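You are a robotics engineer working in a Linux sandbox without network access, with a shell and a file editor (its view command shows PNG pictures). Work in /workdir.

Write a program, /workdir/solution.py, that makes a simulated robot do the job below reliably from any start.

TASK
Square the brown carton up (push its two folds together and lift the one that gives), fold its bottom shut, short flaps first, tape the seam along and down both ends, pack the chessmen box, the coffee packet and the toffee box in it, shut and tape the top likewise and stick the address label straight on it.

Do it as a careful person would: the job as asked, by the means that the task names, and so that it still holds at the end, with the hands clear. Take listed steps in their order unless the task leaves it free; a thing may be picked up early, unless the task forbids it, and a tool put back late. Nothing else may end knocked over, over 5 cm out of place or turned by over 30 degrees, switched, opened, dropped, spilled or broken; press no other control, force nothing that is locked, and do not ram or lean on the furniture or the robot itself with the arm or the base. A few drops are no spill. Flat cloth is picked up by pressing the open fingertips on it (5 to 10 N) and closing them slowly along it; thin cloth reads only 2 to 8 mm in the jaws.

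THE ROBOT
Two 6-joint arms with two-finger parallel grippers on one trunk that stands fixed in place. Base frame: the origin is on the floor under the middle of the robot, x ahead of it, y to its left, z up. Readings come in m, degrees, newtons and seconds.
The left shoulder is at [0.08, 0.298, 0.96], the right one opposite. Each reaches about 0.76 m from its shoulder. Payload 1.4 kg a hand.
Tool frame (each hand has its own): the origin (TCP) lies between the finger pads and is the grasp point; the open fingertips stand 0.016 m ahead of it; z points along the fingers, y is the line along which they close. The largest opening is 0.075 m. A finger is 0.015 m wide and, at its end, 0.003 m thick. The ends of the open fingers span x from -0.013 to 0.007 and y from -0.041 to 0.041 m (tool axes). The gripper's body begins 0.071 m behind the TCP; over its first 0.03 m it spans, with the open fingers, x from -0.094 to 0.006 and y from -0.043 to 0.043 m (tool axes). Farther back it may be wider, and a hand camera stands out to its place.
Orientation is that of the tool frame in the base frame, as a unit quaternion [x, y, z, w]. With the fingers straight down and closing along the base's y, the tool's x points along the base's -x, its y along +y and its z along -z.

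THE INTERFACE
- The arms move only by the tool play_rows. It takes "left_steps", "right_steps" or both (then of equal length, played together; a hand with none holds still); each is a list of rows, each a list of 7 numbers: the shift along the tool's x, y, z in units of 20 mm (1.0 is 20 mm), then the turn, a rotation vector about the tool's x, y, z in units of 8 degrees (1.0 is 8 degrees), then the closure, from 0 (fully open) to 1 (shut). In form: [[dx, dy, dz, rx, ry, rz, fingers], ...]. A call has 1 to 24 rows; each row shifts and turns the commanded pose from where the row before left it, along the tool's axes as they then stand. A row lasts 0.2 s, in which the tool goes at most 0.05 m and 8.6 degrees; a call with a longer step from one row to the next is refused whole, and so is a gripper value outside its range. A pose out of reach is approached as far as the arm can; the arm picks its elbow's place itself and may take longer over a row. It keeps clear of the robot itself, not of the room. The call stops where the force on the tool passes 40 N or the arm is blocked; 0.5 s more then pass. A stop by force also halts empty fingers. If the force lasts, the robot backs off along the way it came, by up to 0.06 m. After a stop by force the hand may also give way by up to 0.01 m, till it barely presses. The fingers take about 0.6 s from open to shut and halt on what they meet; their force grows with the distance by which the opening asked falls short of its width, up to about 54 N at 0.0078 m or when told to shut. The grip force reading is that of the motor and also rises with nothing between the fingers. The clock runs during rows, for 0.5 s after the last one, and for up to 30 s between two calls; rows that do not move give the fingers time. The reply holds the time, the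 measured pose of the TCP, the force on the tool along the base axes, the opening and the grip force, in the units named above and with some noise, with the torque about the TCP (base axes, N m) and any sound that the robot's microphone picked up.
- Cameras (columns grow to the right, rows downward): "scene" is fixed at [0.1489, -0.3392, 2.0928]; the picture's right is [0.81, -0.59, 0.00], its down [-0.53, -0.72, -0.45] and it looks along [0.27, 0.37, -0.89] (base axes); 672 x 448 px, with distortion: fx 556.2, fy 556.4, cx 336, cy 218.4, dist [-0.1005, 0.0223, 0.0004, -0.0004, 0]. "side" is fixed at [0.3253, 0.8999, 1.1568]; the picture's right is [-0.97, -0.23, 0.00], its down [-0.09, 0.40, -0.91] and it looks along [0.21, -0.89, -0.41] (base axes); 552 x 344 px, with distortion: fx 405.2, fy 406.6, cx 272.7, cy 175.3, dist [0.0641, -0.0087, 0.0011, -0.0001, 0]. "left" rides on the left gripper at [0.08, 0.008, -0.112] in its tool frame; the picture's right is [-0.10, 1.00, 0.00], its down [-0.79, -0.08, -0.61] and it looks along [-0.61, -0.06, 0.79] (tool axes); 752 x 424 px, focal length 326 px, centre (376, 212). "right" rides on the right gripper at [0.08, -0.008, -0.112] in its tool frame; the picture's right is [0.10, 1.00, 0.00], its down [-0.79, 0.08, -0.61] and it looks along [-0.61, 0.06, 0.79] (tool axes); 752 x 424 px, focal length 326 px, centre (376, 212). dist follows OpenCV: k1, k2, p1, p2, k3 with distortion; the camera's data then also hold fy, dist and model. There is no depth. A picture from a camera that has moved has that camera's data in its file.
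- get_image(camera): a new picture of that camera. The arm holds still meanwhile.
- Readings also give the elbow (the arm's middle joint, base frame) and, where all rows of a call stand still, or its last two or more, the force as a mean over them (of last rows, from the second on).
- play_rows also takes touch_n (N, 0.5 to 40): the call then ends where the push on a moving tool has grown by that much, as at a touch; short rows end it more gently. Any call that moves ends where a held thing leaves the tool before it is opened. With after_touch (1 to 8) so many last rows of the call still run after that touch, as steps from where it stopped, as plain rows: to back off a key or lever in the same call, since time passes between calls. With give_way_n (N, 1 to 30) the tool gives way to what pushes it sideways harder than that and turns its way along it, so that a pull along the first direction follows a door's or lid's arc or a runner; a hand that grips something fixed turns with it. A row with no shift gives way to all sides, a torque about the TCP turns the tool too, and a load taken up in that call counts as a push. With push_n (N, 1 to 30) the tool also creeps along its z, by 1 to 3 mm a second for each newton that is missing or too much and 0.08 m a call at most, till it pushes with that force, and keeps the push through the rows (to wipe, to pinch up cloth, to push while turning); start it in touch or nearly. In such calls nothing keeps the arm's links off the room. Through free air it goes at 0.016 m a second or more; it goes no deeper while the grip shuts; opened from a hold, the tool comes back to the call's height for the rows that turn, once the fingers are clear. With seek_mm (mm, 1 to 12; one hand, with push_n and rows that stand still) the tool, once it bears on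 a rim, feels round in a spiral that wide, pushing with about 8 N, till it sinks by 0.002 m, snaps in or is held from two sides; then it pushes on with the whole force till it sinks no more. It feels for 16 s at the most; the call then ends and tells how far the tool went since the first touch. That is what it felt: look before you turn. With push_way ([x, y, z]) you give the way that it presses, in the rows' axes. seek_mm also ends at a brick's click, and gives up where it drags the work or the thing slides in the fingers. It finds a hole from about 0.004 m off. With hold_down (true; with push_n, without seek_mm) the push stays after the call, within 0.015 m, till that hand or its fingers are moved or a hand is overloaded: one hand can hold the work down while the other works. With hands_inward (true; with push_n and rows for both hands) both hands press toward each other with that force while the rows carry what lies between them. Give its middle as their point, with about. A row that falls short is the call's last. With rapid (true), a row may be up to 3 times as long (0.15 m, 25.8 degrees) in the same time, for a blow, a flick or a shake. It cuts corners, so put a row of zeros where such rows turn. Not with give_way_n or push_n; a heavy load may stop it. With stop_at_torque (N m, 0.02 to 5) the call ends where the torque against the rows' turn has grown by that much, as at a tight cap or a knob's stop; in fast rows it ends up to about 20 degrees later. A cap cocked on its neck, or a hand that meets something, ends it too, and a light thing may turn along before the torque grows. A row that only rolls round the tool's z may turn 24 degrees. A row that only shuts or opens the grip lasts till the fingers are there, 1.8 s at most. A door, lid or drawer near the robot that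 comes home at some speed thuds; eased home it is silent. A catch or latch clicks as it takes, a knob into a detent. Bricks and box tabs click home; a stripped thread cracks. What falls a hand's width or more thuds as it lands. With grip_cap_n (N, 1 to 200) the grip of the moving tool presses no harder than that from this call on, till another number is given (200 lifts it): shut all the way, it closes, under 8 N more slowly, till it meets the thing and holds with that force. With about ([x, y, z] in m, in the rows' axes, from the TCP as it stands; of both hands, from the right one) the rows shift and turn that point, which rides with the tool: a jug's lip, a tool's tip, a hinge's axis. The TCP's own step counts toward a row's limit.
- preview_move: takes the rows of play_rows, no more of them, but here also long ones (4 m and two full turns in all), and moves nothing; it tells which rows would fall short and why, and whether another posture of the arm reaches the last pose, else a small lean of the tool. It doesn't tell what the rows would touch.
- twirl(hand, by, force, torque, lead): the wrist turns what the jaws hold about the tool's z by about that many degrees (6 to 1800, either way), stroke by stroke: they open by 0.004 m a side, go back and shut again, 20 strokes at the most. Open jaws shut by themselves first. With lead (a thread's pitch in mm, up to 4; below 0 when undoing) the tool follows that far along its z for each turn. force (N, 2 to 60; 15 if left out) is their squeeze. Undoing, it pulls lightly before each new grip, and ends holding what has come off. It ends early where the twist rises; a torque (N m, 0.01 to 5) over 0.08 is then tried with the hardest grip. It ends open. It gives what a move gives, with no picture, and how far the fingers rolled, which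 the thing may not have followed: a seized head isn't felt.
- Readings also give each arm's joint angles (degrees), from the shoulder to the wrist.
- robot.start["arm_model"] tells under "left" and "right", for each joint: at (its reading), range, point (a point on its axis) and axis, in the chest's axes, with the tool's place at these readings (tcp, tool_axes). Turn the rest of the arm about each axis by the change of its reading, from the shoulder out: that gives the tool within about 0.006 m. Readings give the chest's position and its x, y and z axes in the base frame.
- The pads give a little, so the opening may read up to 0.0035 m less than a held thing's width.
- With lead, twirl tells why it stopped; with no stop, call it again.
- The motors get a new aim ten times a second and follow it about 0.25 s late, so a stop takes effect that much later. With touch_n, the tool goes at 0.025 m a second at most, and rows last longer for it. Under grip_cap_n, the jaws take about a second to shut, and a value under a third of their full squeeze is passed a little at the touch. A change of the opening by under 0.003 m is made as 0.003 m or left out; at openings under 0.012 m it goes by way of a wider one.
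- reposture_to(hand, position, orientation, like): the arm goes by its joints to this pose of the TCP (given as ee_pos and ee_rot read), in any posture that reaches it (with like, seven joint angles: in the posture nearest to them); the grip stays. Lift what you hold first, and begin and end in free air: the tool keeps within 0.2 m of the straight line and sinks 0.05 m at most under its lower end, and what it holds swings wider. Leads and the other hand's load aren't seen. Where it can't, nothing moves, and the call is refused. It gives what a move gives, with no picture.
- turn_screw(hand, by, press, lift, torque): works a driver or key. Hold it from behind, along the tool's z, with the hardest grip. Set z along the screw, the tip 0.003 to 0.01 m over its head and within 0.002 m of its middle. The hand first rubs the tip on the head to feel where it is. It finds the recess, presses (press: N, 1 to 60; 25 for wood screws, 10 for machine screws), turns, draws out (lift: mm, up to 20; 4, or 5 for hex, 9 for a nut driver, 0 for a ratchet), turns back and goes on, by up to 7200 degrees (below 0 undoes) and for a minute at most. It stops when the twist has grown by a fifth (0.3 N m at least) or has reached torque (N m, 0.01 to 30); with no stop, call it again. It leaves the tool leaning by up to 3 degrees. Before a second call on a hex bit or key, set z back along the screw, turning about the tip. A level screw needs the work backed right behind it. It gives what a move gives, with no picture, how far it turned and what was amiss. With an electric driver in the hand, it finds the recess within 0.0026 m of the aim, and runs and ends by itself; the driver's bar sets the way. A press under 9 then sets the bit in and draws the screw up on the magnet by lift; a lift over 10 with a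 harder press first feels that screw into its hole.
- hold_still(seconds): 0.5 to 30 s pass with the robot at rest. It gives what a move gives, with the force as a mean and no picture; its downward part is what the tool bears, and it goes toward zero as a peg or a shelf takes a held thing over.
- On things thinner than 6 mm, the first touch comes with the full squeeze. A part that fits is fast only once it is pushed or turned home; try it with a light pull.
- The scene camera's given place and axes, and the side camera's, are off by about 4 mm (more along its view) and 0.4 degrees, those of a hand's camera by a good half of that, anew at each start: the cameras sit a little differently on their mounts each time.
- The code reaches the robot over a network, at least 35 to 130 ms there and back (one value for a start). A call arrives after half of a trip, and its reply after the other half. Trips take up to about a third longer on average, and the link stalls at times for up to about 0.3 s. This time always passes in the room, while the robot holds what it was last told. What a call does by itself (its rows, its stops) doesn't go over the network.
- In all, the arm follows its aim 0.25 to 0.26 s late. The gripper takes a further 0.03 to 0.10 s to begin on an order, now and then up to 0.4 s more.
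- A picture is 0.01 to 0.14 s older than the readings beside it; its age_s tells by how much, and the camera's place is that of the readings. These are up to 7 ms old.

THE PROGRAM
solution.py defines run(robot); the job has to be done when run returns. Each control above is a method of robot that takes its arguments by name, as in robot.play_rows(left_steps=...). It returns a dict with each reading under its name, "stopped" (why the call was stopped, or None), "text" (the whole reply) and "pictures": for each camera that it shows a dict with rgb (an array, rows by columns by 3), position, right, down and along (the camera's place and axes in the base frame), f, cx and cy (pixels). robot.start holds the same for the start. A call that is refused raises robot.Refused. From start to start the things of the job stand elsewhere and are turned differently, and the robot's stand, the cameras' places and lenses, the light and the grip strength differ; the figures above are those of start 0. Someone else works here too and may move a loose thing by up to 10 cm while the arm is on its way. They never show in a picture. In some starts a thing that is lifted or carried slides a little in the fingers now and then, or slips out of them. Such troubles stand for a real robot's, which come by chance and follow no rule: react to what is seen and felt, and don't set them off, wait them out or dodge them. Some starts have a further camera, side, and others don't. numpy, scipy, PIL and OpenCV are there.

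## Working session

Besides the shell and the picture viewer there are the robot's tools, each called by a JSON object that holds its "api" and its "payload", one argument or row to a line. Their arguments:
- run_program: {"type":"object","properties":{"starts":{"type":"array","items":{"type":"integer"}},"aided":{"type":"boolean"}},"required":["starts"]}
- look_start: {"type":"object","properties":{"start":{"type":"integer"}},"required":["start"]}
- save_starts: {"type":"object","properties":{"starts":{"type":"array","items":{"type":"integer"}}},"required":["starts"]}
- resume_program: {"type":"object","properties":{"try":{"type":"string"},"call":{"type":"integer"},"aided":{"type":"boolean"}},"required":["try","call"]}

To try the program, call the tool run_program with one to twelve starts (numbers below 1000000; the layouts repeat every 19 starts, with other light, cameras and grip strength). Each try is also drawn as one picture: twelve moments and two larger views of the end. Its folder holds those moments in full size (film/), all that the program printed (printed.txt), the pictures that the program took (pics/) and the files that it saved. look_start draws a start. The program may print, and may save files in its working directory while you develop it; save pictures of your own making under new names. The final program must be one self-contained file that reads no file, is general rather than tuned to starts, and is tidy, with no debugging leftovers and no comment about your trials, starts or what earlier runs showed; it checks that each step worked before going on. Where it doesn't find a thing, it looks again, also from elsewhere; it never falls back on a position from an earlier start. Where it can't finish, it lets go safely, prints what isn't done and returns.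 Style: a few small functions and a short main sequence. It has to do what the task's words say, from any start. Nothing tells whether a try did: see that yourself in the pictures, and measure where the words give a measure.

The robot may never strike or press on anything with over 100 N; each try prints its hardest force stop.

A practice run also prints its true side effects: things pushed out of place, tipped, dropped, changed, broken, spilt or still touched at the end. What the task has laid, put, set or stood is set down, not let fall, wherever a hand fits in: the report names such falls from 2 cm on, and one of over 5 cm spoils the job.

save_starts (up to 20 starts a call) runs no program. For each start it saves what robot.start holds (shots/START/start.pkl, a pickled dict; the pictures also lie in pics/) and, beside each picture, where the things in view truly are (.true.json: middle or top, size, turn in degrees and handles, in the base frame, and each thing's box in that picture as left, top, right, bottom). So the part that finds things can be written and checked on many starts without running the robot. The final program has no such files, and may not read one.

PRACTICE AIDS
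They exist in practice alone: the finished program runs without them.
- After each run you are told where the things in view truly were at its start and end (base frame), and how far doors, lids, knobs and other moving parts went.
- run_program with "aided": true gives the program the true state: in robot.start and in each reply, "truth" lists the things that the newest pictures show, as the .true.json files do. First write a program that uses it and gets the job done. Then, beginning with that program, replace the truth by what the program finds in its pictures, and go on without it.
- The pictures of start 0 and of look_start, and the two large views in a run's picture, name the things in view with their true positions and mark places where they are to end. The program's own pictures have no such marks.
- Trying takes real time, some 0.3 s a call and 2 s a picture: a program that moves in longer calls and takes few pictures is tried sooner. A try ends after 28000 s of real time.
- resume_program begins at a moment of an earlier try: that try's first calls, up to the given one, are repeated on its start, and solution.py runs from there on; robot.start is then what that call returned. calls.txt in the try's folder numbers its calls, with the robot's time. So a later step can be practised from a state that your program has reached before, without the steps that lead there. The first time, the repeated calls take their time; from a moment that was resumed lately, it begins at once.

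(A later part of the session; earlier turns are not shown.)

```bash
cd /workdir && cat src/27_look.py src/90_debug.py
```

```text
def viewpoint(target, azimuth, slant, distance, roll=0):
    """The tool's pose from which its camera sees the target beyond the fingertips."""
    return back(pose(target, leaning(azimuth, slant) @ turn(Z, roll)), distance) @ inv(pose((0.08, 0, -0.112), aim((-0.36, 0, 0.93), X)))


REST = {"left": viewpoint((0.44, 0.15, 0.8), -65, 52, 0.52), "right": viewpoint((0.44, 0.15, 0.8), 72, 58, 0.64)}


def rest(b, room, *hands):
    for hand in hands:
        b.closure[hand] = 0
        room.travel(hand, REST[hand], rest=1)


def look(b):
    return [View(b, camera) for camera in b.mount]


def look_around(b, room, hand, target, count):
    """Pictures of a place by one hand, from postures that differ as much as they can."""
    arm, clearance, rng = b.arm[hand], room.gauge(hand, gap=0.075), np.random.default_rng(1)
    postures, views = [], []
    for azimuth, slant, roll, distance in rng.uniform((-180, 5, -180, 0.3), (180, 50, 180, 0.45), (1500, 4)):
        q, margin = arm.solve(back(pose(target, leaning(azimuth, slant) @ turn(Z, roll)), distance) @ inv(SIGHT))
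        if margin > 10 and abs(q[4] - 90) < 60 and clearance(q) > 0.05:
            postures.append(q)
    visited = [np.mean(postures, axis=0)] if postures else []
    for _ in postures[:count]:
        visited.append(max(postures, key=lambda q: np.linalg.norm((q - visited) / np.std(postures, axis=0).clip(1), axis=1).min()))
        room.travel(hand, arm.chain(visited[-1])[0], keep=0.04, rest=1)
        views.append(View(b, hand))
    return views


def calibrate(b, views, carton):
    """Find the joints' offsets and the cameras' true seats from pictures of the flat carton."""
    cameras = list(b.mount)
    seats = [[0.003] * 3 + [0.25] * 3 if c in HANDS else [0.004, 0.004, 0.008] + [0.4] * 3 for c in cameras]
    spread = np.r_[carton.spread() * np.r_[1, 0.2, 1, 0.2, 1, 0.2, [0.001] * 9], [0.5, 0.6, 0.6, 2.5, 2.5, 2.5] * 2, [0.01, 0.005, 0.003] * 2, np.ravel(seats)]

    def model(x):
        b.arm["left"].offset, b.arm["right"].offset, shifts, *seats = x[15:].reshape(-1, 6)
        b.arm["left"].shift, b.arm["right"].shift = shifts.reshape(2, 3)
        b.mount = dict(zip(cameras, seats))
        boxes = carton.varied(x).boxes()
        return [at(inv(view.eye()), boxes) for view in views]

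    x, met = fit(views, [v.score("brown") for v in views], model, spread, (0.05, 0.04, 0.025, 0.015, 0.008, 0.005, 0.003, 0.003))
    for view in views:
        view.place()
    b.goal = {h: Step(b.tool(h)) for h in HANDS}
    print("calibrated", round(met, 2), *(np.round(a.offset, 1) for a in b.arm.values()), *(np.round(a.shift * 1000) for a in b.arm.values()))  # dbg
    require(met > 0.55, "the flat carton isn't found")
    return carton.varied(x)


def find_table(views):
    places = cells((0, 0.7), (-0.8, 1), TABLE)
    grey = np.ma.masked_invalid(fuse(views, [v.score("grey") for v in views], places))
    near = (grey[4:] - grey[:-4])[:90, 80:290].mean(1).argmax() + 2
    rise = (grey[:, 4:] - grey[:, :-4])[near + 5:].mean(0)
    right, left = places[0, [rise[:95].argmax() + 2, rise[280:].argmin() + 282], 1]
    return Thing(np.eye(4), block((places[near, 0, 0], 1), (right, left), (0.5, TABLE)))


def cloud(views):
    """Points of printed detail that two hand cameras' pictures agree on."""
    marks, points = [], []
    for view in views:
        mask = view.cover([block((0.5, 1), (-0.2, 0.55), (TABLE, 1.02))]) & ~view.hidden
        keys, looks = cv2.SIFT_create(700, contrastThreshold=0.02).detectAndCompute(np.uint8(np.clip(170 * view.rgb.mean(2), 0, 255)), np.uint8(mask))
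        if view.camera in HANDS and len(keys) > 1:
            marks.append((view.pose[:3, 3], np.c_[(cv2.KeyPoint_convert(keys) - view.centre) / view.focal, np.ones(len(keys))] @ view.pose[:3, :3].T, looks))
    for (p, rays_p, looks_p), (q, rays_q, looks_q) in combinations(marks, 2):
        for first, second in cv2.BFMatcher().knnMatch(looks_p, looks_q, 2):
            if first.distance < 0.8 * second.distance:
                u, v = unit(rays_p[first.queryIdx]), unit(rays_q[first.trainIdx])
                s, t = np.linalg.lstsq(np.c_[u, -v], q - p, rcond=None)[0]
                if u @ v < 0.98 and np.linalg.norm(p + s * u - q - t * v) < 0.003:
                    points.append(p + s * u)
    return np.reshape(points, (-1, 3))


def find_leaflet(views):
    points = cloud(views)
    points = points[distances(points, np.array([block((0.5, 1.1), (-0.25, 0.6), (TABLE + 0.05, 1.02))]))[:, 0] < 0]
    require(len(points) > 10, "the leaflet isn't found")
    planes = [(np.abs((points - p) @ turn(Z, yaw) @ turn(Y, 28) @ X) < 0.005, yaw) for p in points[::1 + len(points) // 100] for yaw in range(-25, 26)]
    on, yaw = max(planes, key=lambda plane: plane[0].sum())
    x, y, z = (points[on] @ turn(Z, yaw)).T
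    right, left = np.sort(y)[[1, -2]]
    foot = turn(Z, yaw) @ (np.median(x - (z - TABLE) * np.tan(np.radians(28))), (right + left) / 2, TABLE)
    half = max(0.215, 0.39 - (left - right) / 2)
    return Thing(pose(foot, turn(Z, yaw)), block((0, 0.03), (-half, half), (0, 0.3)) @ turn(Y, -28))


def refine(views, scores, thing, spread):
    """The share of a thing's outline that is met once it is fitted to the pictures, and the fitted thing."""
    def model(x):
        boxes = thing.varied(x).boxes()[:thing.coloured]
        return [view.local(boxes) for view in views]

    x, met = fit(views, scores, model, spread, (0.02, 0.012, 0.006, 0.004))
    return met, thing.varied(x)


def locate(room, name, views, guesses, roam=0.14):
    """Bring a thing's pose up to date if these pictures show it within so far of one of the guesses."""
    others = [thing for other, thing in room.things.items() if other not in (name, "table", "leaflet") and (name, other) != ("label", "feeder")]
    middle = guesses[0].pose[:3, 3]
    scores = [v.score(guesses[0].colour, [box for t in others if v.local(t.pose[:3, 3])[2] < v.local(middle)[2] or {t.colour, guesses[0].colour} == {"brown", "wood"} for box in t.boxes()]) for v in views]
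    low, high = room.things["table"].parts[0, [0, 7], :2]
    area = np.c_[np.maximum(middle[:2] - roam, low + 0.04), np.minimum(middle[:2] + roam, high - 0.04)]
    taken = [box for thing in (*others, room.things["leaflet"]) for box in thing.solid()]
    found = [refine(views, scores, guess, guess.spread()) for guess in guesses]
    for guess in guesses * 2:
        if max(met for met, _ in found) < 0.65:
            guess = search(views, scores, guess, area, range(-90, 90, 9) if name in GOODS else range(-54, 55, 6), np.array(taken))
            found.append(refine(views, scores, guess, guess.spread()))
            taken.append(guess.pose[:3, 3] + (CUBE - 0.5) * (0.03, 0.03, 0.3) * (len(guesses) == 1) + 1e-4 * CUBE)
    met, thing = max(found, key=lambda f: f[0])
    report(room, name, thing, met, len(found))  # dbg
    if met > 0.33:
        room.things[name] = thing
    return met > 0.33


def find(b, room, name, *guesses):
    """Look for a thing where it was or may be now; failing that, look for it from elsewhere with the free hands."""
    guesses, views = list(guesses) or [room.things[name]], look(b)
    if not locate(room, name, views, guesses):
        for hand in HANDS:
            if b.closure[hand] < 1 and not b.goal[hand].wrench.any():
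                views += look_around(b, room, hand, guesses[0].pose[:3, 3], 2)
                rest(b, room, hand)
        require(locate(room, name, views + look(b), guesses, roam=1), f"the {name} isn't found")
    return room.things[name]


def survey(b, room):
    """Calibrate the arms and find everything on the table."""
    room.things = {"unseen": Thing(np.eye(4), [block((0.1, 1), (-0.7, 0.9), (0.5, 0.82)), block((0.57, 1), (-0.2, 0.55), (0.5, 1.02))])}
    rest(b, room, *sorted(HANDS, key=lambda h: -b.tool(h)[2, 3]))
    views = look(b)
    carton = search(views, [v.score("brown") for v in views], MODELS["carton"], ((0.15, 0.75), (-0.4, 0.6)), range(-60, 61, 6))
    for hand in HANDS:
        views += look_around(b, room, hand, carton.pose[:3, 3], 7) + [View(b, "scene")]
        rest(b, room, hand)
    carton = calibrate(b, views, carton)
    room.things = dict(carton=carton, table=find_table(views), leaflet=find_leaflet(views))
    for name in ("gun", "label", *GOODS):
        guess = MODELS[name].moved(pose(carton.pose[:3, 3] * (1, 1, 0)) @ MODELS[name].pose)
        if not locate(room, name, views, [guess], roam=1):
            find(b, room, name, guess)
        if name == "label":
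            room.things["feeder"] = Thing(room.things[name].pose, FEEDER)


import pickle
import time
import traceback

np.set_printoptions(precision=4, suppress=True, linewidth=200)


def true_carton(T, last=None):
    """pose (z toward the true bottom), angle, folds of (true top, true bottom)."""
    sides = ("front", "right", "back", "left")
    angle = next((T[f"brown carton {s} wall"]["now"] for s in ("left", "right") if f"brown carton {s} wall" in T), 90)
    folds = [[T.get(f"brown carton {s} {e} flap", {}).get("now", last[2][k][i] if last else 0) for i, s in enumerate(sides)] for k, e in enumerate(("top", "bottom"))]
    M = Carton(np.eye(4), angle, *folds).boxes().mean(1)
    names = [n for s in sides for n in ("brown carton" if s == "front" else f"brown carton {s} wall", f"brown carton {s} top flap", f"brown carton {s} bottom flap")]
    A, B = np.array([(m, T[n]["centre"]) for m, n in zip(M, names) if n in T]).transpose(1, 0, 2)
    R = Rot.align_vectors(B - B.mean(0), A - A.mean(0))[0].as_matrix()
    return pose(B.mean(0) - R @ A.mean(0), R), angle, folds


def truly(b, name, like=None):
    T = {t["name"]: t for t in getattr(b.robot, "truth", None) or []}
    if name == "carton" and sum("carton" in n for n in T) > 3:
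        b.last = P, a, f = true_carton(T, getattr(b, "last", None))
        return Carton(P, a, *f).renamed(like.pose[:3, :3] if like else turn(Z, 50))
    t = T.get(dict(gun="red tape gun", label="address label").get(name, name))
    if t:
        thing = MODELS[name].moved(pose(t["centre"], turn(Z, t["yaw"] + 90 * (name == "label"))) @ pose((-0.093, -0.017, 0) if name == "gun" else (0, 0, 0)))
        thing.tilt = t.get("tilt")
        return thing


def report(room, name, thing, met, tries):
    b = room.body
    t = truly(b, name, thing)
    e = ""
    if t:
        e = f"err={((thing.pose - t.pose)[:3, 3] * 1000).round().astype(int)} {(heading(thing.pose) - heading(t.pose) + 90) % 180 - 90:.1f}" + (f" a{thing.angle - t.angle:.0f}" if name == "carton" else f" tilt {t.tilt}" * bool(t.tilt))
    print(f"  see #{getattr(b.robot, 'n', 0)} {name[:6]} met={met:.2f}/{tries}", thing if name == "carton" else f"{thing.pose[:3, 3].round(3)} yaw={heading(thing.pose):.0f}", e)


def check(b, room, tag):
    if hasattr(b, "dry"):
        return b.dry(tag)
    for c in globals().get("CAMS", ()):
        b.picture(c)
    lag = lambda h: np.round((at(b.tool(h), TIP * Z) - at(b.goal[h].T, TIP * Z)) * 1000).astype(int)
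    print(f" {tag} #{b.robot.n}", truly(b, "carton", room.things.get("carton")) or "", *[f"| {h[0]} {lag(h)} {apart(b.tool(h), b.goal[h].T)[1]:.0f}d F={b.force(h).round().astype(int)} o={b.opening(h) * 1000:.1f}" for h in HANDS if apart(b.goal[h].T, REST[h])[0] > 0.02], b.now.get("heard", "")[:30])


class Logged:
    """Counts and records the calls."""

    def __init__(self, robot, first=0):
        self.robot, self.start, self.Refused, self.n, self.log, self.truth = robot, robot.start, robot.Refused, first, [], None

    def __getattr__(self, name):
        def call(**k):
            r = getattr(self.robot, name)(**k)
            self.n += 1
            self.truth = (self.truth or []) * (name == "get_image") + (r.get("truth") or [])
            self.log.append(dict(n=self.n, name=name, args={a: v for a, v in k.items() if "steps" not in a}, **{a: v for a, v in r.items() if a not in ("pictures", "text")}))
            return r
        return call


def plain(v):
    if isinstance(v, (Thing, Carton, Step, Arm)):
        return ("object", type(v).__name__, plain(vars(v)))
    return {k: plain(x) for k, x in v.items()} if isinstance(v, dict) else v


def revive(v):
    if isinstance(v, tuple) and len(v) == 3 and isinstance(v[0], str) and v[0] == "object":
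        o = object.__new__(globals()[v[1]])
        vars(o).update(revive(v[2]))
        return o
    return {k: revive(x) for k, x in v.items()} if isinstance(v, dict) else v


def mark(b, room, k, text):
    print(f"== {k} {text} #{getattr(b.robot, 'n', 0)} t={b.now['time']:.0f} cpu={time.process_time():.0f}")
    if not hasattr(b, "dry"):
        pickle.dump(plain(dict(k=k, n=b.robot.n, body={a: v for a, v in vars(b).items() if a not in ("robot", "now")}, room={a: v for a, v in vars(room).items() if a != "body"})), open(f"state{k}.pkl", "wb"))


final_run = run


def run(robot):
    state = revive(pickle.loads(STATE)) if "STATE" in globals() else None
    robot = Logged(robot, state["n"] if state else 0)
    if state:
        b = object.__new__(Body)
        vars(b).update(state["body"], robot=robot, now=robot.start)
    else:
        b = Body(robot)
    room = Room(b)
    vars(room).update(state["room"] if state else {})
    try:
        if "test" in globals():
            test(b, room)
        else:
            work(b, room, STEPS[state["k"] if state else 0:globals().get("LAST", 99) + 1])
    except Exception:
        print("".join(l[:150] + "\n" for l in traceback.format_exc().split("\n") if "~~" not in l and "^^" not in l))
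    pickle.dump(robot.log, open("log.pkl", "wb"))
    print(" " * 3000)
```

```bash
cd /workdir && for f in 30_drag 35_square 40_handle 45_fold 50_tape 55_goods; do echo "#### $f"; cat src/$f.py; done
```

```text
#### 30_drag


def pressers(hand, points):
    """Options for pressing on these points with the edge of the shut fingers."""
    side = 1 if hand == "left" else -1
    return [(hand, [tip(p, R, (0, -0.003 * facing, TIP)) for p in points], tilt / 150 + abs(azimuth - 75) / 300)
            for azimuth, tilt, facing in product(range(-30, 121, 15), (25, 40, 52, 62), (1, -1))
            for R in [turn(Z, -side * azimuth) @ turn(Y, -tilt) @ turn(Z, 90 * facing) @ DOWN]]


def drag(b, room, name, goal, spots, force):
    """Press on spots of a thing's top, one for each named hand, and slide it toward the goal."""
    thing, ways = room.things[name], {}
    poses = [blend(thing.pose, goal, s) for s in np.linspace(0, 1, 5)]
    for hand, spot in spots.items():
        ways[hand] = room.choose(pressers(hand, [at(T, spot) for T in poses]), skip=("fingers",), gap=0)[1]
        b.closure[hand] = 1
        room.travel(hand, back(ways[hand][0], 0.03), keep=0.02)
    b.move(**{h: [w[0], Step(w[0], -force * Z)] + [Step(B, force * (0.5 * unit((B - A)[:3, 3]) - Z)) for A, B in zip(w, w[1:])] for h, w in ways.items()}, speed=0.06)
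    show(b, "dragged", spots)
    b.move(**{h: [w[-1], back(w[-1], 0.04)] for h, w in ways.items()}, speed=0.08)
    thing.pose = goal
#### 35_square


def square(b, room, shift=0.08):
    """Push the flat carton's folds together, lift the right one and bend the tube past square so that it stays."""
    flat = room.things["carton"]
    F = flat.wall(0) @ pose((-LONG / 2, -CARD, 0), aim(Y, -Z))

    def left(y, z=0.0, force=(0, 0, 0)):
        return Step(F @ tip((0, y, z), turn(X, -30) @ DOWN, (0, -0.003, TIP)), F[:3, :3] @ force)

    def right(y, z, force=(0, 0, 0)):
        return Step(F @ tip((0, y, z), turn(X, 30) @ DOWN, (0, -0.0375, TIP)), F[:3, :3] @ force, (0, -0.0375, TIP))

    def folds(angle, force):
        a, y = np.radians(angle), -shift * ramp(angle, 20, 90)
        across = np.array([0, LONG + WIDE * np.cos(a), -WIDE * np.sin(a)])
        return left(y + 0.002, 0.01 * ramp(angle, 8, 30), -force * unit(across)), right(y - across[1], -across[2] - 0.003, force * unit(across))

    b.closure.update(left=1, right=0)
    span = LONG + WIDE
    room.travel("left", left(0.012, 0.02).T)
    room.travel("right", right(-span - 0.012, 0.025).T)
    b.move(left=[left(0.012, 0.002), left(0.002, 0.002), left(0.002, 0, -3 * Z)], right=[right(-span - 0.012, 0.002), right(-span, 0.002)], speed=0.04)
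    b.move(left=left(0.002, 0, (0, -8, -3)), right=right(-span, 0.002, 8 * Y))
    check(b, room, "pushed")
    for part in (((6, 8), (7, 17)), ((12, 12), (16, 9), (20, 8), (30, 6)), [(a, 4) for a in range(40, 101, 10)]):
        steps = [folds(*step) for step in part]
        b.move(left=[s[0] for s in steps], right=[s[1] for s in steps], speed=0.07)
        check(b, room, part[-1])

    def over(angle, force, roll):
        a = np.radians(angle)
        R = leaning(45 * ramp(roll, 0.2, 1), 32 + 18 * roll, 12 - 17 * ramp(roll, 0, 0.5))
        T = F @ tip((0, 0.065 - shift - LONG - WIDE * np.cos(a), WIDE * np.sin(a) + 2 * CARD), R, (0.007, 0.0375, TIP))
        return Step(T, -force * Z, (0, 0.0375, TIP))

    b.move(left=left(0.004 - shift, 0.01), right=over(100, 0, 0), speed=0.06)
    b.move(right=over(102, 8, 0))
    check(b, room, "on top")
    b.move(left=[left(0.02 - shift, 0.04), left(0.2 - shift, 0.11)])
    b.move(right=[over(a, 8, (a - 102) / 33) for a in range(105, 136, 5)], speed=0.08)
    check(b, room, "over")
    b.wait(20)
    b.move(right=[over(a, 3, 1) for a in range(135, 89, -5)] + [up(over(90, 0, 1).T, 0.04)], speed=0.08)
    room.things["carton"] = Carton(F @ pose((0, -shift - LONG / 2, WIDE / 2 + CARD), aim(-X, -Y)))
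    check(b, room, "square")
#### 40_handle


HOLD = on_flap(-0.03, 0.055, -52, -1)


def low_way(carton, goal, lift=0.02):
    """Poses of the carton on a way to the goal that just clears the table."""
    poses = [blend(carton.pose, goal, s) for s in np.linspace(0, 1, 9)]
    return [up(T, TABLE + lift - carton.moved(T).boxes()[..., 2].min()) for T in poses]


def stand(b, room, goal, tilt=24):
    """Scoop the lying carton up by its upper flap and stand it; the right hand keeps its grip."""
    carton = room.things["carton"]
    ready = carton.flap(2, 0) @ pose(0.065 * Z) @ spun(X, tilt) @ pose(-0.065 * Z) @ HOLD
    edge = carton.flap(0, under=True) @ pose((0, -CARD, FLAP * (carton.under[0] < 45)))
    tipped = [edge @ spun(X, t) @ inv(edge) @ carton.pose for t in np.linspace(0, tilt, 4)]
    grip = inv(carton.pose) @ carton.flap(2, 0) @ HOLD
    b.closure["right"] = 0.35
    room.travel("right", back(ready, 0.07), keep=0.015)
    b.move(right=ready, speed=0.06)
    b.grip("right", 0.8, 2)
    b.move(right=[tip(at(T @ grip, TIP * Z), ready[:3, :3]) for T in tipped], speed=0.08)
    b.grip("right", 1, 4, grip_cap_n=200)
    end = goal @ spun(Z, 180)
    b.move(right=[T @ grip for T in low_way(carton.moved(tipped[-1]), end)], speed=0.1, spin=25)
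    b.move(right=end @ grip, speed=0.04)
    room.things["carton"] = carton.moved(end).renamed(goal[:3, :3])


def lay(b, room, place, squeeze=10):
    """Take the standing carton between both hands and roll it onto its side: the left one drives, the right one is the pivot."""
    carton = room.things["carton"]
    goal = place @ pose((WIDE / 2 + CARD) * Z, turn(X, 90))
    axle, end = np.array([0, 0.035, -0.008]), (LONG / 2 + CARD + 0.002) * X

    def hands(poses, force=0.0, away=0.0):
        return dict(left=[Step(T @ tip(axle + end + away * X, leaning(-90, 70, -26)), -force * T[:3, 0]) for T in poses],
                    right=[Step(tip(at(T, axle - end - away * X), aim(Z, T[:3, 0]) @ turn(X, 40 * T[2, 2] - 15) @ leaning(0, 53)), force * T[:3, 0]) for T in poses])

    b.closure.update(left=1, right=1)
    for hand, steps in hands([carton.pose], away=0.025).items():
        room.travel(hand, steps[0].T, keep=0.02)
    b.move(**hands([carton.pose]), speed=0.04)
    b.move(**hands([carton.pose], squeeze))
    check(b, room, "squeezed")
    del room.things["carton"]
    b.move(**hands(low_way(carton, goal, 0.03), squeeze), speed=0.1, spin=30)
    check(b, room, "turned")
    b.move(**hands([goal], squeeze), speed=0.04)
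    check(b, room, "down")
    room.things["carton"] = carton.moved(goal)
    b.move(**hands([goal]))
    b.move(**hands([goal], away=0.025), speed=0.06)
    check(b, room, "free")
#### 45_fold


def pusher(carton, side, fold, along, R, finger=0.0, out=0.058):
    """A fingertip that pushes on the outside of a flap; R is in the carton's axes."""
    flap = carton.flap(side, fold)
    T = tip(at(flap, (along, -CARD - 0.003, out)), carton.pose[:3, :3] @ R, (0.002, finger, TIP - 0.002))
    return Step(T, (6, 4)[side % 2] * ramp(fold, -1, 10) * flap[:3, 1])


def fold_short(b, room, deep=160, wait=10):
    """The left hand creases the far short flap well in, then folds the near one and holds it."""
    c = room.things["carton"]
    way = [c.flap(1, a) @ on_flap(-0.005, 0.053, 38, 1) for a in range(0, 51, 10)]
    b.closure["left"] = 0.3
    room.travel("left", back(way[0], 0.05), keep=0.02)
    b.move(left=way[0], speed=0.08)
    b.grip("left", 1, 3, grip_cap_n=200)
    check(b, room, "gripped")
    upright, aside = c.flap(0, 0) @ HOLD, c.flap(0, -12) @ HOLD
    b.move(left=way, right=[blend(upright, aside, s) for s in np.linspace(0, 1, 6)], spin=25)
    check(b, room, "rolled")
    b.move(left=way[3], right=upright)
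    b.grip("left", 0.6, 2)
    b.move(left=back(way[3], 0.05), speed=0.1)
    b.closure["left"], c.over[1] = 1, 25
    check(b, room, "free")
    folds = np.linspace(0, deep, 17)
    way = [pusher(c, 1, a, np.interp(a, (50, 90), (-0.04, -0.005)), leaning(0, np.interp(a, (0, 90, 160), (0, 15, 25)), np.interp(a, (30, 90), (-28, -8)))) for a in folds]
    room.travel("left", way[0].T, keep=0.02)
    c.over[1] = 180
    b.move(left=way, right=[blend(upright, aside, ramp(a, 80, 120)) for a in folds], speed=0.07)
    check(b, room, "flap 1")
    b.wait(wait)
    b.move(left=[way[-3].T, way[-6].T, back(way[-7].T, 0.1)], right=[aside, upright], speed=0.1)
    c.over[1] = 90
    way = [pusher(c, 3, a, -0.025, leaning(-90, np.interp(a, (30, 90), (45, 27)), np.interp(a, (30, 90), (0, -20)))) for a in range(-20, 101, 10)]
    room.travel("left", up(way[0].T, 0.03), keep=0.02)
    c.over[3] = 100
    b.move(left=way, speed=0.07)
    check(b, room, "flap 3")
    b.move(left=back(way[-3].T, 0.1))
    c.over[3] = 55


def holder(carton, along, aside=0):
    """The right hand's pose with a fingertip on each shut flap."""
    return tip(at(carton.pose, (along, aside, RIM[0] + CARD)), carton.pose[:3, :3] @ leaning(52, 57), (0.007, 0, TIP))


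def fold_long(b, room):
    c = room.things["carton"]
    way = [pusher(c, 2, a, 0.075, leaning(-90, 50)) for a in range(-20, 91, 10)]
    room.travel("left", way[0].T, keep=0.02)
    astride = c.flap(0, 0) @ pose(0.012 * Y) @ HOLD
    b.closure["right"] = 0.63
    b.move(right=astride, speed=0.03)
    down = [pusher(c, 3, a, 0.065, c.pose[:3, :3].T @ astride[:3, :3], out=0.05) for a in range(20, 101, 10)]
    b.move(right=[up(down[0].T, 0.01), down[0].T, down[2].T] + down[4:], speed=0.08)
    c.over[2:] = 90
    check(b, room, "astride")
    inward = c.pose[:3, 1]
    b.move(left=way, right=[Step(down[-1].T, down[-1].wrench[:3] - 0.7 * (s.wrench[:3] @ inward) * inward) for s in way], speed=0.07)
    check(b, room, "flap 2")
    again = [pusher(c, 2, a, -0.085, leaning(-95, 55)).T for a in range(30, 91, 15)]
    b.move(left=[s.T for s in way[:4:-1]] + again + [Step(again[-1], -15 * Z)], speed=0.1)
    check(b, room, "again")
    way = [pusher(c, 0, a, np.interp(a, (40, 90), (0.06, 0.07)), leaning(np.interp(a, (20, 90), (25, 52)), 57), finger=-0.039) for a in range(0, 91, 15)]
    roll = [c.flap(0, a) @ on_flap(-0.055, 0.053, -58, -1) for a in range(0, 51, 10)]
    b.move(right=[astride, roll[0]], speed=0.08)
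    b.grip("right", 1, 3)
    b.move(right=roll, spin=25)
    check(b, room, "rolled")
    b.move(right=roll[3])
    b.grip("right", 0.6, 2)
    b.move(right=pose(0.04 * c.flap(0, 30)[:3, 2]) @ roll[3])
    c.over[0] = 26
    b.closure["right"] = 0
    b.move(right=up(way[0].T, 0.03))
    c.over[0] = 90
    b.move(right=way + [Step(holder(c, 0.04), -18 * Z)], speed=0.07)
    check(b, room, "flap 0")
    b.move(left=back(b.goal["left"].T, 0.08))
    check(b, room, "held")
#### 50_tape


def tape(b, room, B):
    """The left hand draws the gun up the near end, along the seam and down the far end; the right hand holds the carton."""
    c = room.things["carton"]
    end = LONG / 2 + CARD + RADIUS

    def roller(x, z, slope, force=(0, 0, 0)):
        return Step(c.pose @ gun_at((x, 0, z + RIM[0] + CARD), X, slope) @ B, c.pose[:3, :3] @ force, at(inv(B), ROLLER))

    def rep(tag):
        if hasattr(b, "dry"):
            return print(tag)
        P = at(inv(c.pose) @ b.tool("left") @ inv(B), ROLLER) - (RIM[0] + CARD) * Z
        print(tag, "#", b.robot.n, (P * 1000).round(), (b.force("left") @ c.pose[:3, :3]).round(), b.now.get("heard", ""))
        for k in getattr(b, "cams", ()):
            b.picture(k)

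    room.travel("left", roller(-end - 0.025, -0.055, 84).T, keep=0.02)
    b.move(left=[roller(-end, -0.055, 84), roller(-end, -0.055, 84, 6 * X)], speed=0.03, rest=3)
    b.move(left=roller(-end, -0.008, 84, 5.5 * X), speed=0.03)
    rep("up")
    b.move(left=[roller(-end, -0.002, 84, 2 * X), roller(0.005 - end, RADIUS, 80, X), roller(-0.1, RADIUS, 72, 0.5 * X), roller(-0.1, RADIUS, 72, -12 * Z)], speed=0.03)
    rep("top")
    b.move(right=[b.goal["right"].T, up(b.goal["right"].T, 0.02), up(holder(c, 0, -0.17), 0.03)], speed=0.1)
    b.move(left=[roller(-0.03, RADIUS, 62, (0.5, 0, -12)), roller(0.09, RADIUS, 50, (0.5, 0, -12))], speed=0.04)
    rep("end")
    b.move(right=[up(holder(c, -0.02), 0.03), holder(c, -0.02), Step(holder(c, -0.02), -18 * Z)], speed=0.1)
    b.move(left=[roller(0.108, RADIUS, 48, -6 * Z), roller(0.115, RADIUS, 47), roller(end + 0.012, RADIUS, 45)], speed=0.03)
    rep("past")
    b.move(left=[roller(end + 0.012, -0.008, 43), roller(end, -0.008, 43), roller(end, -0.01, 43, -6 * X)], speed=0.03)
    rep("corner")
    b.move(left=roller(end, -0.062, 43, -6 * X), speed=0.03)
    rep("down")
    for s in (55,):
        b.move(left=roller(end, -0.062, s, -6 * X), speed=0.03)
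        rep(s)
    b.move(left=roller(end + 0.005, -0.062, 55), speed=0.03)
    rep("off")
    b.move(left=roller(end + 0.03, -0.062, 55), speed=0.03)
    rep("away")
#### 55_goods


def brick_grip(good, azimuth, lean, along=0.0):
    """The tool's pose in a good's frame, with the jaws across its width."""
    return spun(Z, azimuth) @ pose((along, 0, good.size[2] / 2 - 0.006 - 0.00015 * max(lean, 0)), leaning(0, lean))


def pick(b, room, hand, name, grip):
    good = room.things[name]
    b.closure[hand] = 0
    room.travel(hand, up(good.pose @ grip, 0.05), keep=0.02)
    b.move(**{hand: good.pose @ grip}, speed=0.07)
    b.grip(hand, 1, 6, grip_cap_n=16)
    show(b, "picked", [hand])
    del room.things[name]
    room.held[hand] = np.c_[at(inv(grip), list(product((-1, 0, 1), (-1, 1), (-1, 1))) * (good.size / 2 - 0.012)), [0.013] * 12]
    b.load[hand] = (2, inv(grip)[:3, 3])
    b.move(**{hand: up(good.pose @ grip, 0.025)}, speed=0.08, rest=3)
    show(b, "lifted", [hand])
    return good


def let_go(b, room, hand, gap):
    room.held[hand], b.load[hand] = np.zeros((0, 4)), (0, Z)
    b.grip(hand, 1 - gap / 0.075, 3)


def shift(b, room, name, places):
    """Put a good on one of these places, given as poses on the table in the order of preference."""
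    good = room.things[name]
    grips = [(h, brick_grip(good, azimuth, lean, -end * (good.size[0] / 2 - 0.025)), 0.3 * end + abs(lean) / 400)
             for h, azimuth, lean, end in product(HANDS, (0, 180), range(0, 51, 10), (0, 1))]
    grips = [g for g in grips if b.arm[g[0]].solve(good.pose @ g[1])[1] > 3]
    places = [up(P, good.size[2] / 2) @ spun(Z, a) for P in places for a in (0, 180)]
    hand, _, _, grip, place = room.choose([(h, [up(T @ A, z) for T in (good.pose, P) for z in (0, 0.05)], cost + 0.3 * k / len(places), A, P)
                                           for h, A, cost in grips for k, P in enumerate(places)], skip=(name,), gap=0.075)
    pick(b, room, hand, name, grip)
    room.travel(hand, up(place @ grip, 0.025), keep=0.015, speed=0.15)
    b.move(**{hand: place @ grip}, speed=0.05)
    let_go(b, room, hand, 0.075)
    room.things[name] = brick(place, good.size)
    b.move(**{hand: up(place @ grip, 0.05)}, speed=0.1)
    return hand


def stow(b, room, name, across, floor):
    """The left hand sets a good down in the open carton."""
    carton, good = room.things["carton"], room.things[name]
    azimuth = 180 * (good.pose[:3, 0] @ carton.pose[:3, 0] < 0)
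    grip = brick_grip(good, azimuth, -10, 0.008)
    pick(b, room, "left", name, grip)

    def lowered(y, z):
        return carton.pose @ pose((-0.02, y, z + good.size[2] / 2 + 0.08 * abs(y) - RIM[1]), turn(X, 200 * y) @ turn(Z, azimuth)) @ grip

    room.travel("left", lowered(0, 0.19), keep=0.02, speed=0.15)
    b.move(left=[lowered(0, 0.075), lowered(across, 0.055)], speed=0.08)
    check(b, room, "in")
    b.move(left=lowered(across, floor), speed=0.05)
    check(b, room, "down")
    let_go(b, room, "left", good.size[1] + 0.007)
    b.move(left=[lowered(across, floor + 0.03), lowered(0, floor + 0.05), lowered(0, 0.18)], speed=0.08)
    check(b, room, "out")
```

```bash
cd /workdir && ls exp tools && for f in gun e12 e20 e21 e22 e23 lb e25 e26; do echo "#### $f"; cat exp/$f.py; done
```

```text
exp:
close.py
e1.py
e10.py
e11.py
e12.py
e13.py
e14.py
e15.py
e16.py
e17.py
e18.py
e19.py
e2.py
e20.py
e21.py
e22.py
e23.py
e24.py
e25.py
e26.py
e3.py
e4.py
e5.py
e6.py
e7.py
e8.py
e9.py
gun.py
lb.py
old_handle.py
s1.py
sq.py
st.py
tp.py
tp2.py

tools:
bodyfit.py
cal1.py
cal2.py
col.py
common.py
dry.py
dry.sh
env.py
f1.py
last.sh
lg.py
mk.sh
mont.py
p1.py
pics.sh
side.py
sub.py
t1.py
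t2.py
t3.py
t4.py
t5.py
t6.py
v.py
#### gun
def gtrue(b):
    for c in ('side','scene'):
        b.picture(c)
        for t in b.truth or []:
            if 'gun' in t['name']: print('   gun',{k:v for k,v in t.items() if k not in('box','name','size')}); return
def park16(b,room):
    G=pose((0.415,0.406,0.769),turn(Z,10)); K=pose((0.33,0.62,0.769),turn(Z,-35))
    A=gun_grip(35,-1); B=gun_grip(10)
    print([round(b.arm['left'].solve(T)[1]) for T in (G@A,K@A,K@B,up(K@B,0.06))])
    b.closure['left']=0.3; room.travel('left',up(G@A,0.07)); b.move(left=G@A,speed=0.08); b.grip('left',1,5,grip_cap_n=200); show(b,'grip',['left'])
    b.load['left']=(3,at(inv(A),(0.1,0.01,0)))
    b.move(left=[up(G@A,0.04),up(K@A,0.04)],rest=3); show(b,'carry',['left']); gtrue(b)
    b.move(left=K@A,speed=0.05); b.load['left']=(0,Z); b.grip('left',0.3,3); b.move(left=up(K@A,0.08))
    room.things['gun']=Thing(K,GUN); gtrue(b)
    return K
def take16(b,room,K):
    B=gun_grip(10)
    b.closure['left']=0.3; room.travel('left',up(K@B,0.07)); b.move(left=K@B,speed=0.08); b.grip('left',1,5,grip_cap_n=200); show(b,'grip',['left'])
    b.load['left']=(3,at(inv(B),(0.1,0.01,0)))
    b.move(left=up(K@B,0.06),rest=3); show(b,'lift',['left'])
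    del room.things['gun']; room.held['left']=np.c_[at(inv(B),[ROLL,ROLLER,(0.19,0,0),(-0.045,0,0)]),[0.058,0.03,0.035,0.022]]
    return B
def have16(b,room):
    B=gun_grip(10); b.load['left']=(3,at(inv(B),(0.1,0.01,0)))
    del room.things['gun']; room.held['left']=np.c_[at(inv(B),[ROLL,ROLLER,(0.19,0,0),(-0.045,0,0)]),[0.058,0.03,0.035,0.022]]
    return B
#### e12
def test(b,room):
    cstate(b,room,'',('scene','side'))
    K=park16(b,room)
    square(b,room); cstate(b,room,'',('side',))
    stand(b,room,pose((0.40,0.13,0.8657),turn(Z,48))); check(b,room,'stood')
    fold_short(b,room); fold_long(b,room)
    B=take16(b,room,K); cstate(b,room,'',('side',)); b.cams=('side',); tape(b,room,B)
#### e20
FIRST=102
def test(b,room):
    K=pose((0.33,0.62,0.769),turn(Z,-35)); room.things['gun']=Thing(K,GUN)
    room.things['carton']=Carton(pose((0.407,0.138,0.8657),turn(Z,47)),90,[0]*4,[90]*4)
    if not hasattr(b,'dry'): b.settle('left'); b.settle('right')
    b.cams=('side',)
    lay(b,room,pose((0.44,0.11,TABLE),turn(Z,103)))
    print(room.things['carton'].pose)
    if not hasattr(b,'dry'): cstate(b,room,'',('side','scene'))
    room.things['carton']=room.things['carton'].renamed(aim(-X,-Y))
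    room.travel('left',pose((0.33,0.45,0.98),DOWN))
    stand(b,room,pose((0.40,0.13,0.7945),turn(Z,48))); check(b,room,'stood')
#### e21
FIRST=130
def gshow(b,room,name,upd=True):
    if hasattr(b,'dry'): return
    for c in ('scene','side','left'):
        b.picture(c)
        for t in b.truth:
            if t['name']==name:
                print('   ',name,t['centre'],t['yaw'],t.get('tilt'))
                if upd: room.things[name]=brick(pose(t['centre'],turn(Z,t['yaw'])),GOODS[name])
                return
def test(b,room):
    K=pose((0.33,0.62,0.769),turn(Z,-35)); room.things['gun']=Thing(K,GUN)
    for n in GOODS: room.things[n]=room.things.pop(n.split()[0].replace('men',''))
    c=room.things['carton']=Carton(pose((0.40,0.13,0.7945),turn(Z,48)),90,[90]*4,[0]*4)
    if hasattr(b,'dry'): put('right',c.flap(0,0)@HOLD); b.goal['right']=Step(c.flap(0,0)@HOLD); b.closure['right']=1
    else: b.settle('left'); b.goal['right']=Step(c.flap(0,0)@HOLD); b.told['right']=b.arm['right'].order(b.goal['right'].T,np.zeros(6))
    c=room.things['carton']=c.moved(pose((0.38,0.26,0.7945),turn(Z,48)))
    b.move(right=c.flap(0,0)@HOLD,speed=0.08); check(b,room,'slid')
    b.grip('right',0.5,2); b.move(right=back(c.flap(0,0)@HOLD,0.06))
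    REST=dict(right=pose((0.3,-0.3,0.97),leaning(0,10)),left=pose((0.3,0.45,0.98),leaning(20,10)))
    room.travel('right',REST['right'])
    for name,across,floor in zip(GOODS,(0.036,-0.036,0),(0,0,0.042)):
        h=shift(b,room,name,[pose((0.47,0.09,TABLE),turn(Z,48))]); room.travel(h,REST[h]); gshow(b,room,name)
        if not hasattr(b,'dry'): cstate(b,room,'',('scene','side'))
        b.cams=('side',)
        stow(b,room,name,across,floor); room.travel('left',REST['left']); gshow(b,room,name,False)
#### e22
FIRST=213
def test(b,room):
    K=pose((0.33,0.62,0.769),turn(Z,-35)); room.things['gun']=Thing(K,GUN)
    for n in ('chess','coffee','toffee'): del room.things[n]
    c=room.things['carton']=Carton(pose((0.381,0.259,0.793),turn(Z,48)),90,[90]*4,[0]*4)
    dry=hasattr(b,'dry')
    if dry: put('right',pose((0.3,-0.3,0.97),leaning(0,10)))
    else: b.settle('left'); b.settle('right')
    b.closure['right']=0.5
    room.travel('right',back(c.flap(0,0)@HOLD,0.06)); b.move(right=c.flap(0,0)@HOLD,speed=0.08); b.grip('right',1,4,grip_cap_n=200)
    c=room.things['carton']=c.moved(pose((0.40,0.13,0.793),turn(Z,48)))
    b.move(right=c.flap(0,0)@HOLD,speed=0.08); check(b,room,'slid')
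    if not dry: cstate(b,room,'',('scene','side'))
    fold_short(b,room); fold_long(b,room)
    B=take16(b,room,K)
    if not dry: cstate(b,room,'',('side',))
    tape(b,room,B)
#### e23
FIRST=266
def test(b,room):
    c,B,go=setup(b,room,END+0.012,RADIUS,45)
    go(END+0.012,-0.008,43); go(END+0.012,-0.025,40); go(END,-0.025,40); go(END,-0.025,40,-6*X); go(END,-0.04,40,-6*X); go(END,-0.062,40,-6*X); go(END,-0.062,55,-6*X); go(END+0.005,-0.062,55); go(END+0.04,-0.05,55)
    b.move(right=[b.goal['right'].T,up(b.goal['right'].T,0.04)])
    room.travel('right',pose((0.3,-0.2,0.97),leaning(0,10)))
    K=pose((0.33,0.62,0.769),turn(Z,-35))
    room.travel('left',up(K@B,0.05)); b.move(left=K@B,speed=0.05); let_go(b,room,'left',0.055); b.move(left=up(K@B,0.08)); room.things['gun']=Thing(K,GUN)
    for side,h,az in ((1,'left',-60),(1,'right',120),(3,'right',60)):
        T=lookat(at(c.wall(side),(0,0,0)),turn(Z,az)@(1,0,-0.8),0.2,-Z)
        if b.arm[h].solve(T)[1]>0 and room.gauge(h)(b.arm[h].solve(T)[0])>0.01: room.travel(h,T,rest=2); b.picture(h)
        else: print('no',side,h)
    room.travel('left',pose((0.3,0.5,0.98),leaning(30,10))); room.travel('right',pose((0.3,-0.3,0.97),leaning(0,10))); b.picture('side')
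#### lb
FIRST=287
def prep(b,room):
    for n in ('chess','coffee','toffee'): del room.things[n]
    room.things['carton']=Carton(pose((0.396,0.144,0.792),turn(Z,49)),90,[90]*4,[90]*4)
    room.things['gun']=Thing(pose((0.33,0.62,0.769),turn(Z,-35)),GUN)
    P=pose((0.355,-0.255,0.815)); room.things['feeder']=Thing(P,block((-0.033,0.085),(-0.06,0.06),(-0.075,-0.001)))
    if hasattr(b,'dry'):
        for h,T in dict(right=pose((0.3,-0.3,0.97),leaning(0,10)),left=pose((0.3,0.5,0.98),leaning(30,10))).items(): put(h,T); b.goal[h]=Step(T)
    else: b.settle('left'); b.settle('right')
    return P
def lab(b,tag,cams=('left','right')):
    if hasattr(b,'dry'): return print(tag)
    T={}
    for c in cams: b.picture(c); T.update({t['name']:t for t in b.truth})
    show(b,tag,['left']); print('     ',b.now.get('heard',''),*[(t['centre'],t['yaw'],t.get('tilt')) for n,t in T.items() if 'label' in n])
#### e25
def test(b,room):
    P=prep(b,room); b.lenient=1; dry=hasattr(b,'dry')
    drag(b,room,'carton',pose((0.41,0.11,0.792),turn(Z,-12)),dict(left=(0.08,0.085,0.01),right=(-0.08,-0.085,0.01)),0)
    if not dry: cstate(b,room,'',('scene','side'))
    C=room.things['carton'].pose
    room.travel('right',pose((0.3,-0.45,0.97),leaning(-20,10)))
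    R=turn(Z,-60)@turn(Y,42)@aim(X,-Y); low=np.sign(-R[2,1])
    g=lambda s,gap,d=(0,0,0): P@tip(np.array((-0.057,0.038,0))+d,R,(-0.002,low*gap/2,TIP-s))
    b.closure['left']=0.6
    room.travel('left',g(-0.02,0.024),keep=0.015,rest=2)
    b.move(left=g(0.015,0.022),speed=0.03)
    b.closure['left']=1; b.move(left=g(0.015,0.012),rest=1); lab(b,'shut',('scene',))
    b.move(left=g(0.015,0.012,0.11*Z),speed=0.08); lab(b,'up',('scene','left'))
    A=tip((-0.057,0.038,0),turn(Z,-66)@aim(X,-Y),(-0.002,0,TIP-0.014)); E=pose((0.057,0,0))
    ap=lambda beta,z: C@pose((0,0.036,0.054+z))@E@spun(Y,beta)@inv(E)@A
    room.held['left']=np.c_[at(inv(A),[(0.04,0.02,0),(0.04,-0.02,0),(-0.04,-0.02,0)]),[0.03]*3]
    room.travel('left',ap(10,0.05),rest=2); lab(b,'hover',('scene','left','right','side')); print(at(ap(10,0.05)@inv(A),(0,0,0)))
#### e26
FIRST=309
def test(b,room):
    dry=hasattr(b,'dry'); P=prep(b,room); b.lenient=1
    C=room.things['carton'].pose=pose((0.404,0.11,0.792),turn(Z,-5))
    A=tip((-0.057,0.038,0),turn(Z,-66)@aim(X,-Y),(-0.002,0,TIP-0.014))
    L=C@pose((0,0.033,0.054))
    ap=lambda beta,x,z: L@pose((x-0.057,0,z))@spun(Y,beta)@pose(0.057*X)@A
    if dry: put('left',ap(10,0,0.07)); b.goal['left']=Step(ap(10,0,0.07))
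    pr=lambda x,y,z=0,f=0: Step(L@tip((x,y,z),leaning(90,50),(0.007,0,TIP)),-f*Z)
    b.closure['right']=0.6
    room.travel('right',pr(0.02,-0.08,0.03).T)
    b.move(left=ap(10,0.014,0.06),speed=0.03,rest=1); lab(b,'a',('right',))
    b.move(left=ap(10,0.007,0.04),speed=0.03,rest=1); lab(b,'b',('right',))
    b.move(left=ap(10,0.002,0.02),speed=0.03,rest=1); lab(b,'c',('right',))
    b.move(left=ap(8,0,0.01),speed=0.03,rest=1); lab(b,'d',('right',))
    b.move(right=[pr(0.025,0,0.02),pr(0.025,0),pr(0.025,0,0,8)],speed=0.06,rest=2); lab(b,'press',('right',))
    b.grip('left',0.75,3); lab(b,'open',('right',))
    out=lambda d,z,a: tip(at(back(ap(8,0,z),d),TIP*Z),ap(8,0,z)[:3,:3]@turn(X,-a)); b.move(left=out(0.04,0.012,12),speed=0.02); lab(b,'out',('right',))
    b.move(left=out(0.07,0.06,20)); room.travel('left',pose((0.33,0.3,0.95),leaning(-60,20)))
    b.move(right=[pr(-0.04,0,0,8),pr(-0.04,0),pr(-0.02,-0.08,0.04)],speed=0.04); lab(b,'wiped',('right','left'))
```

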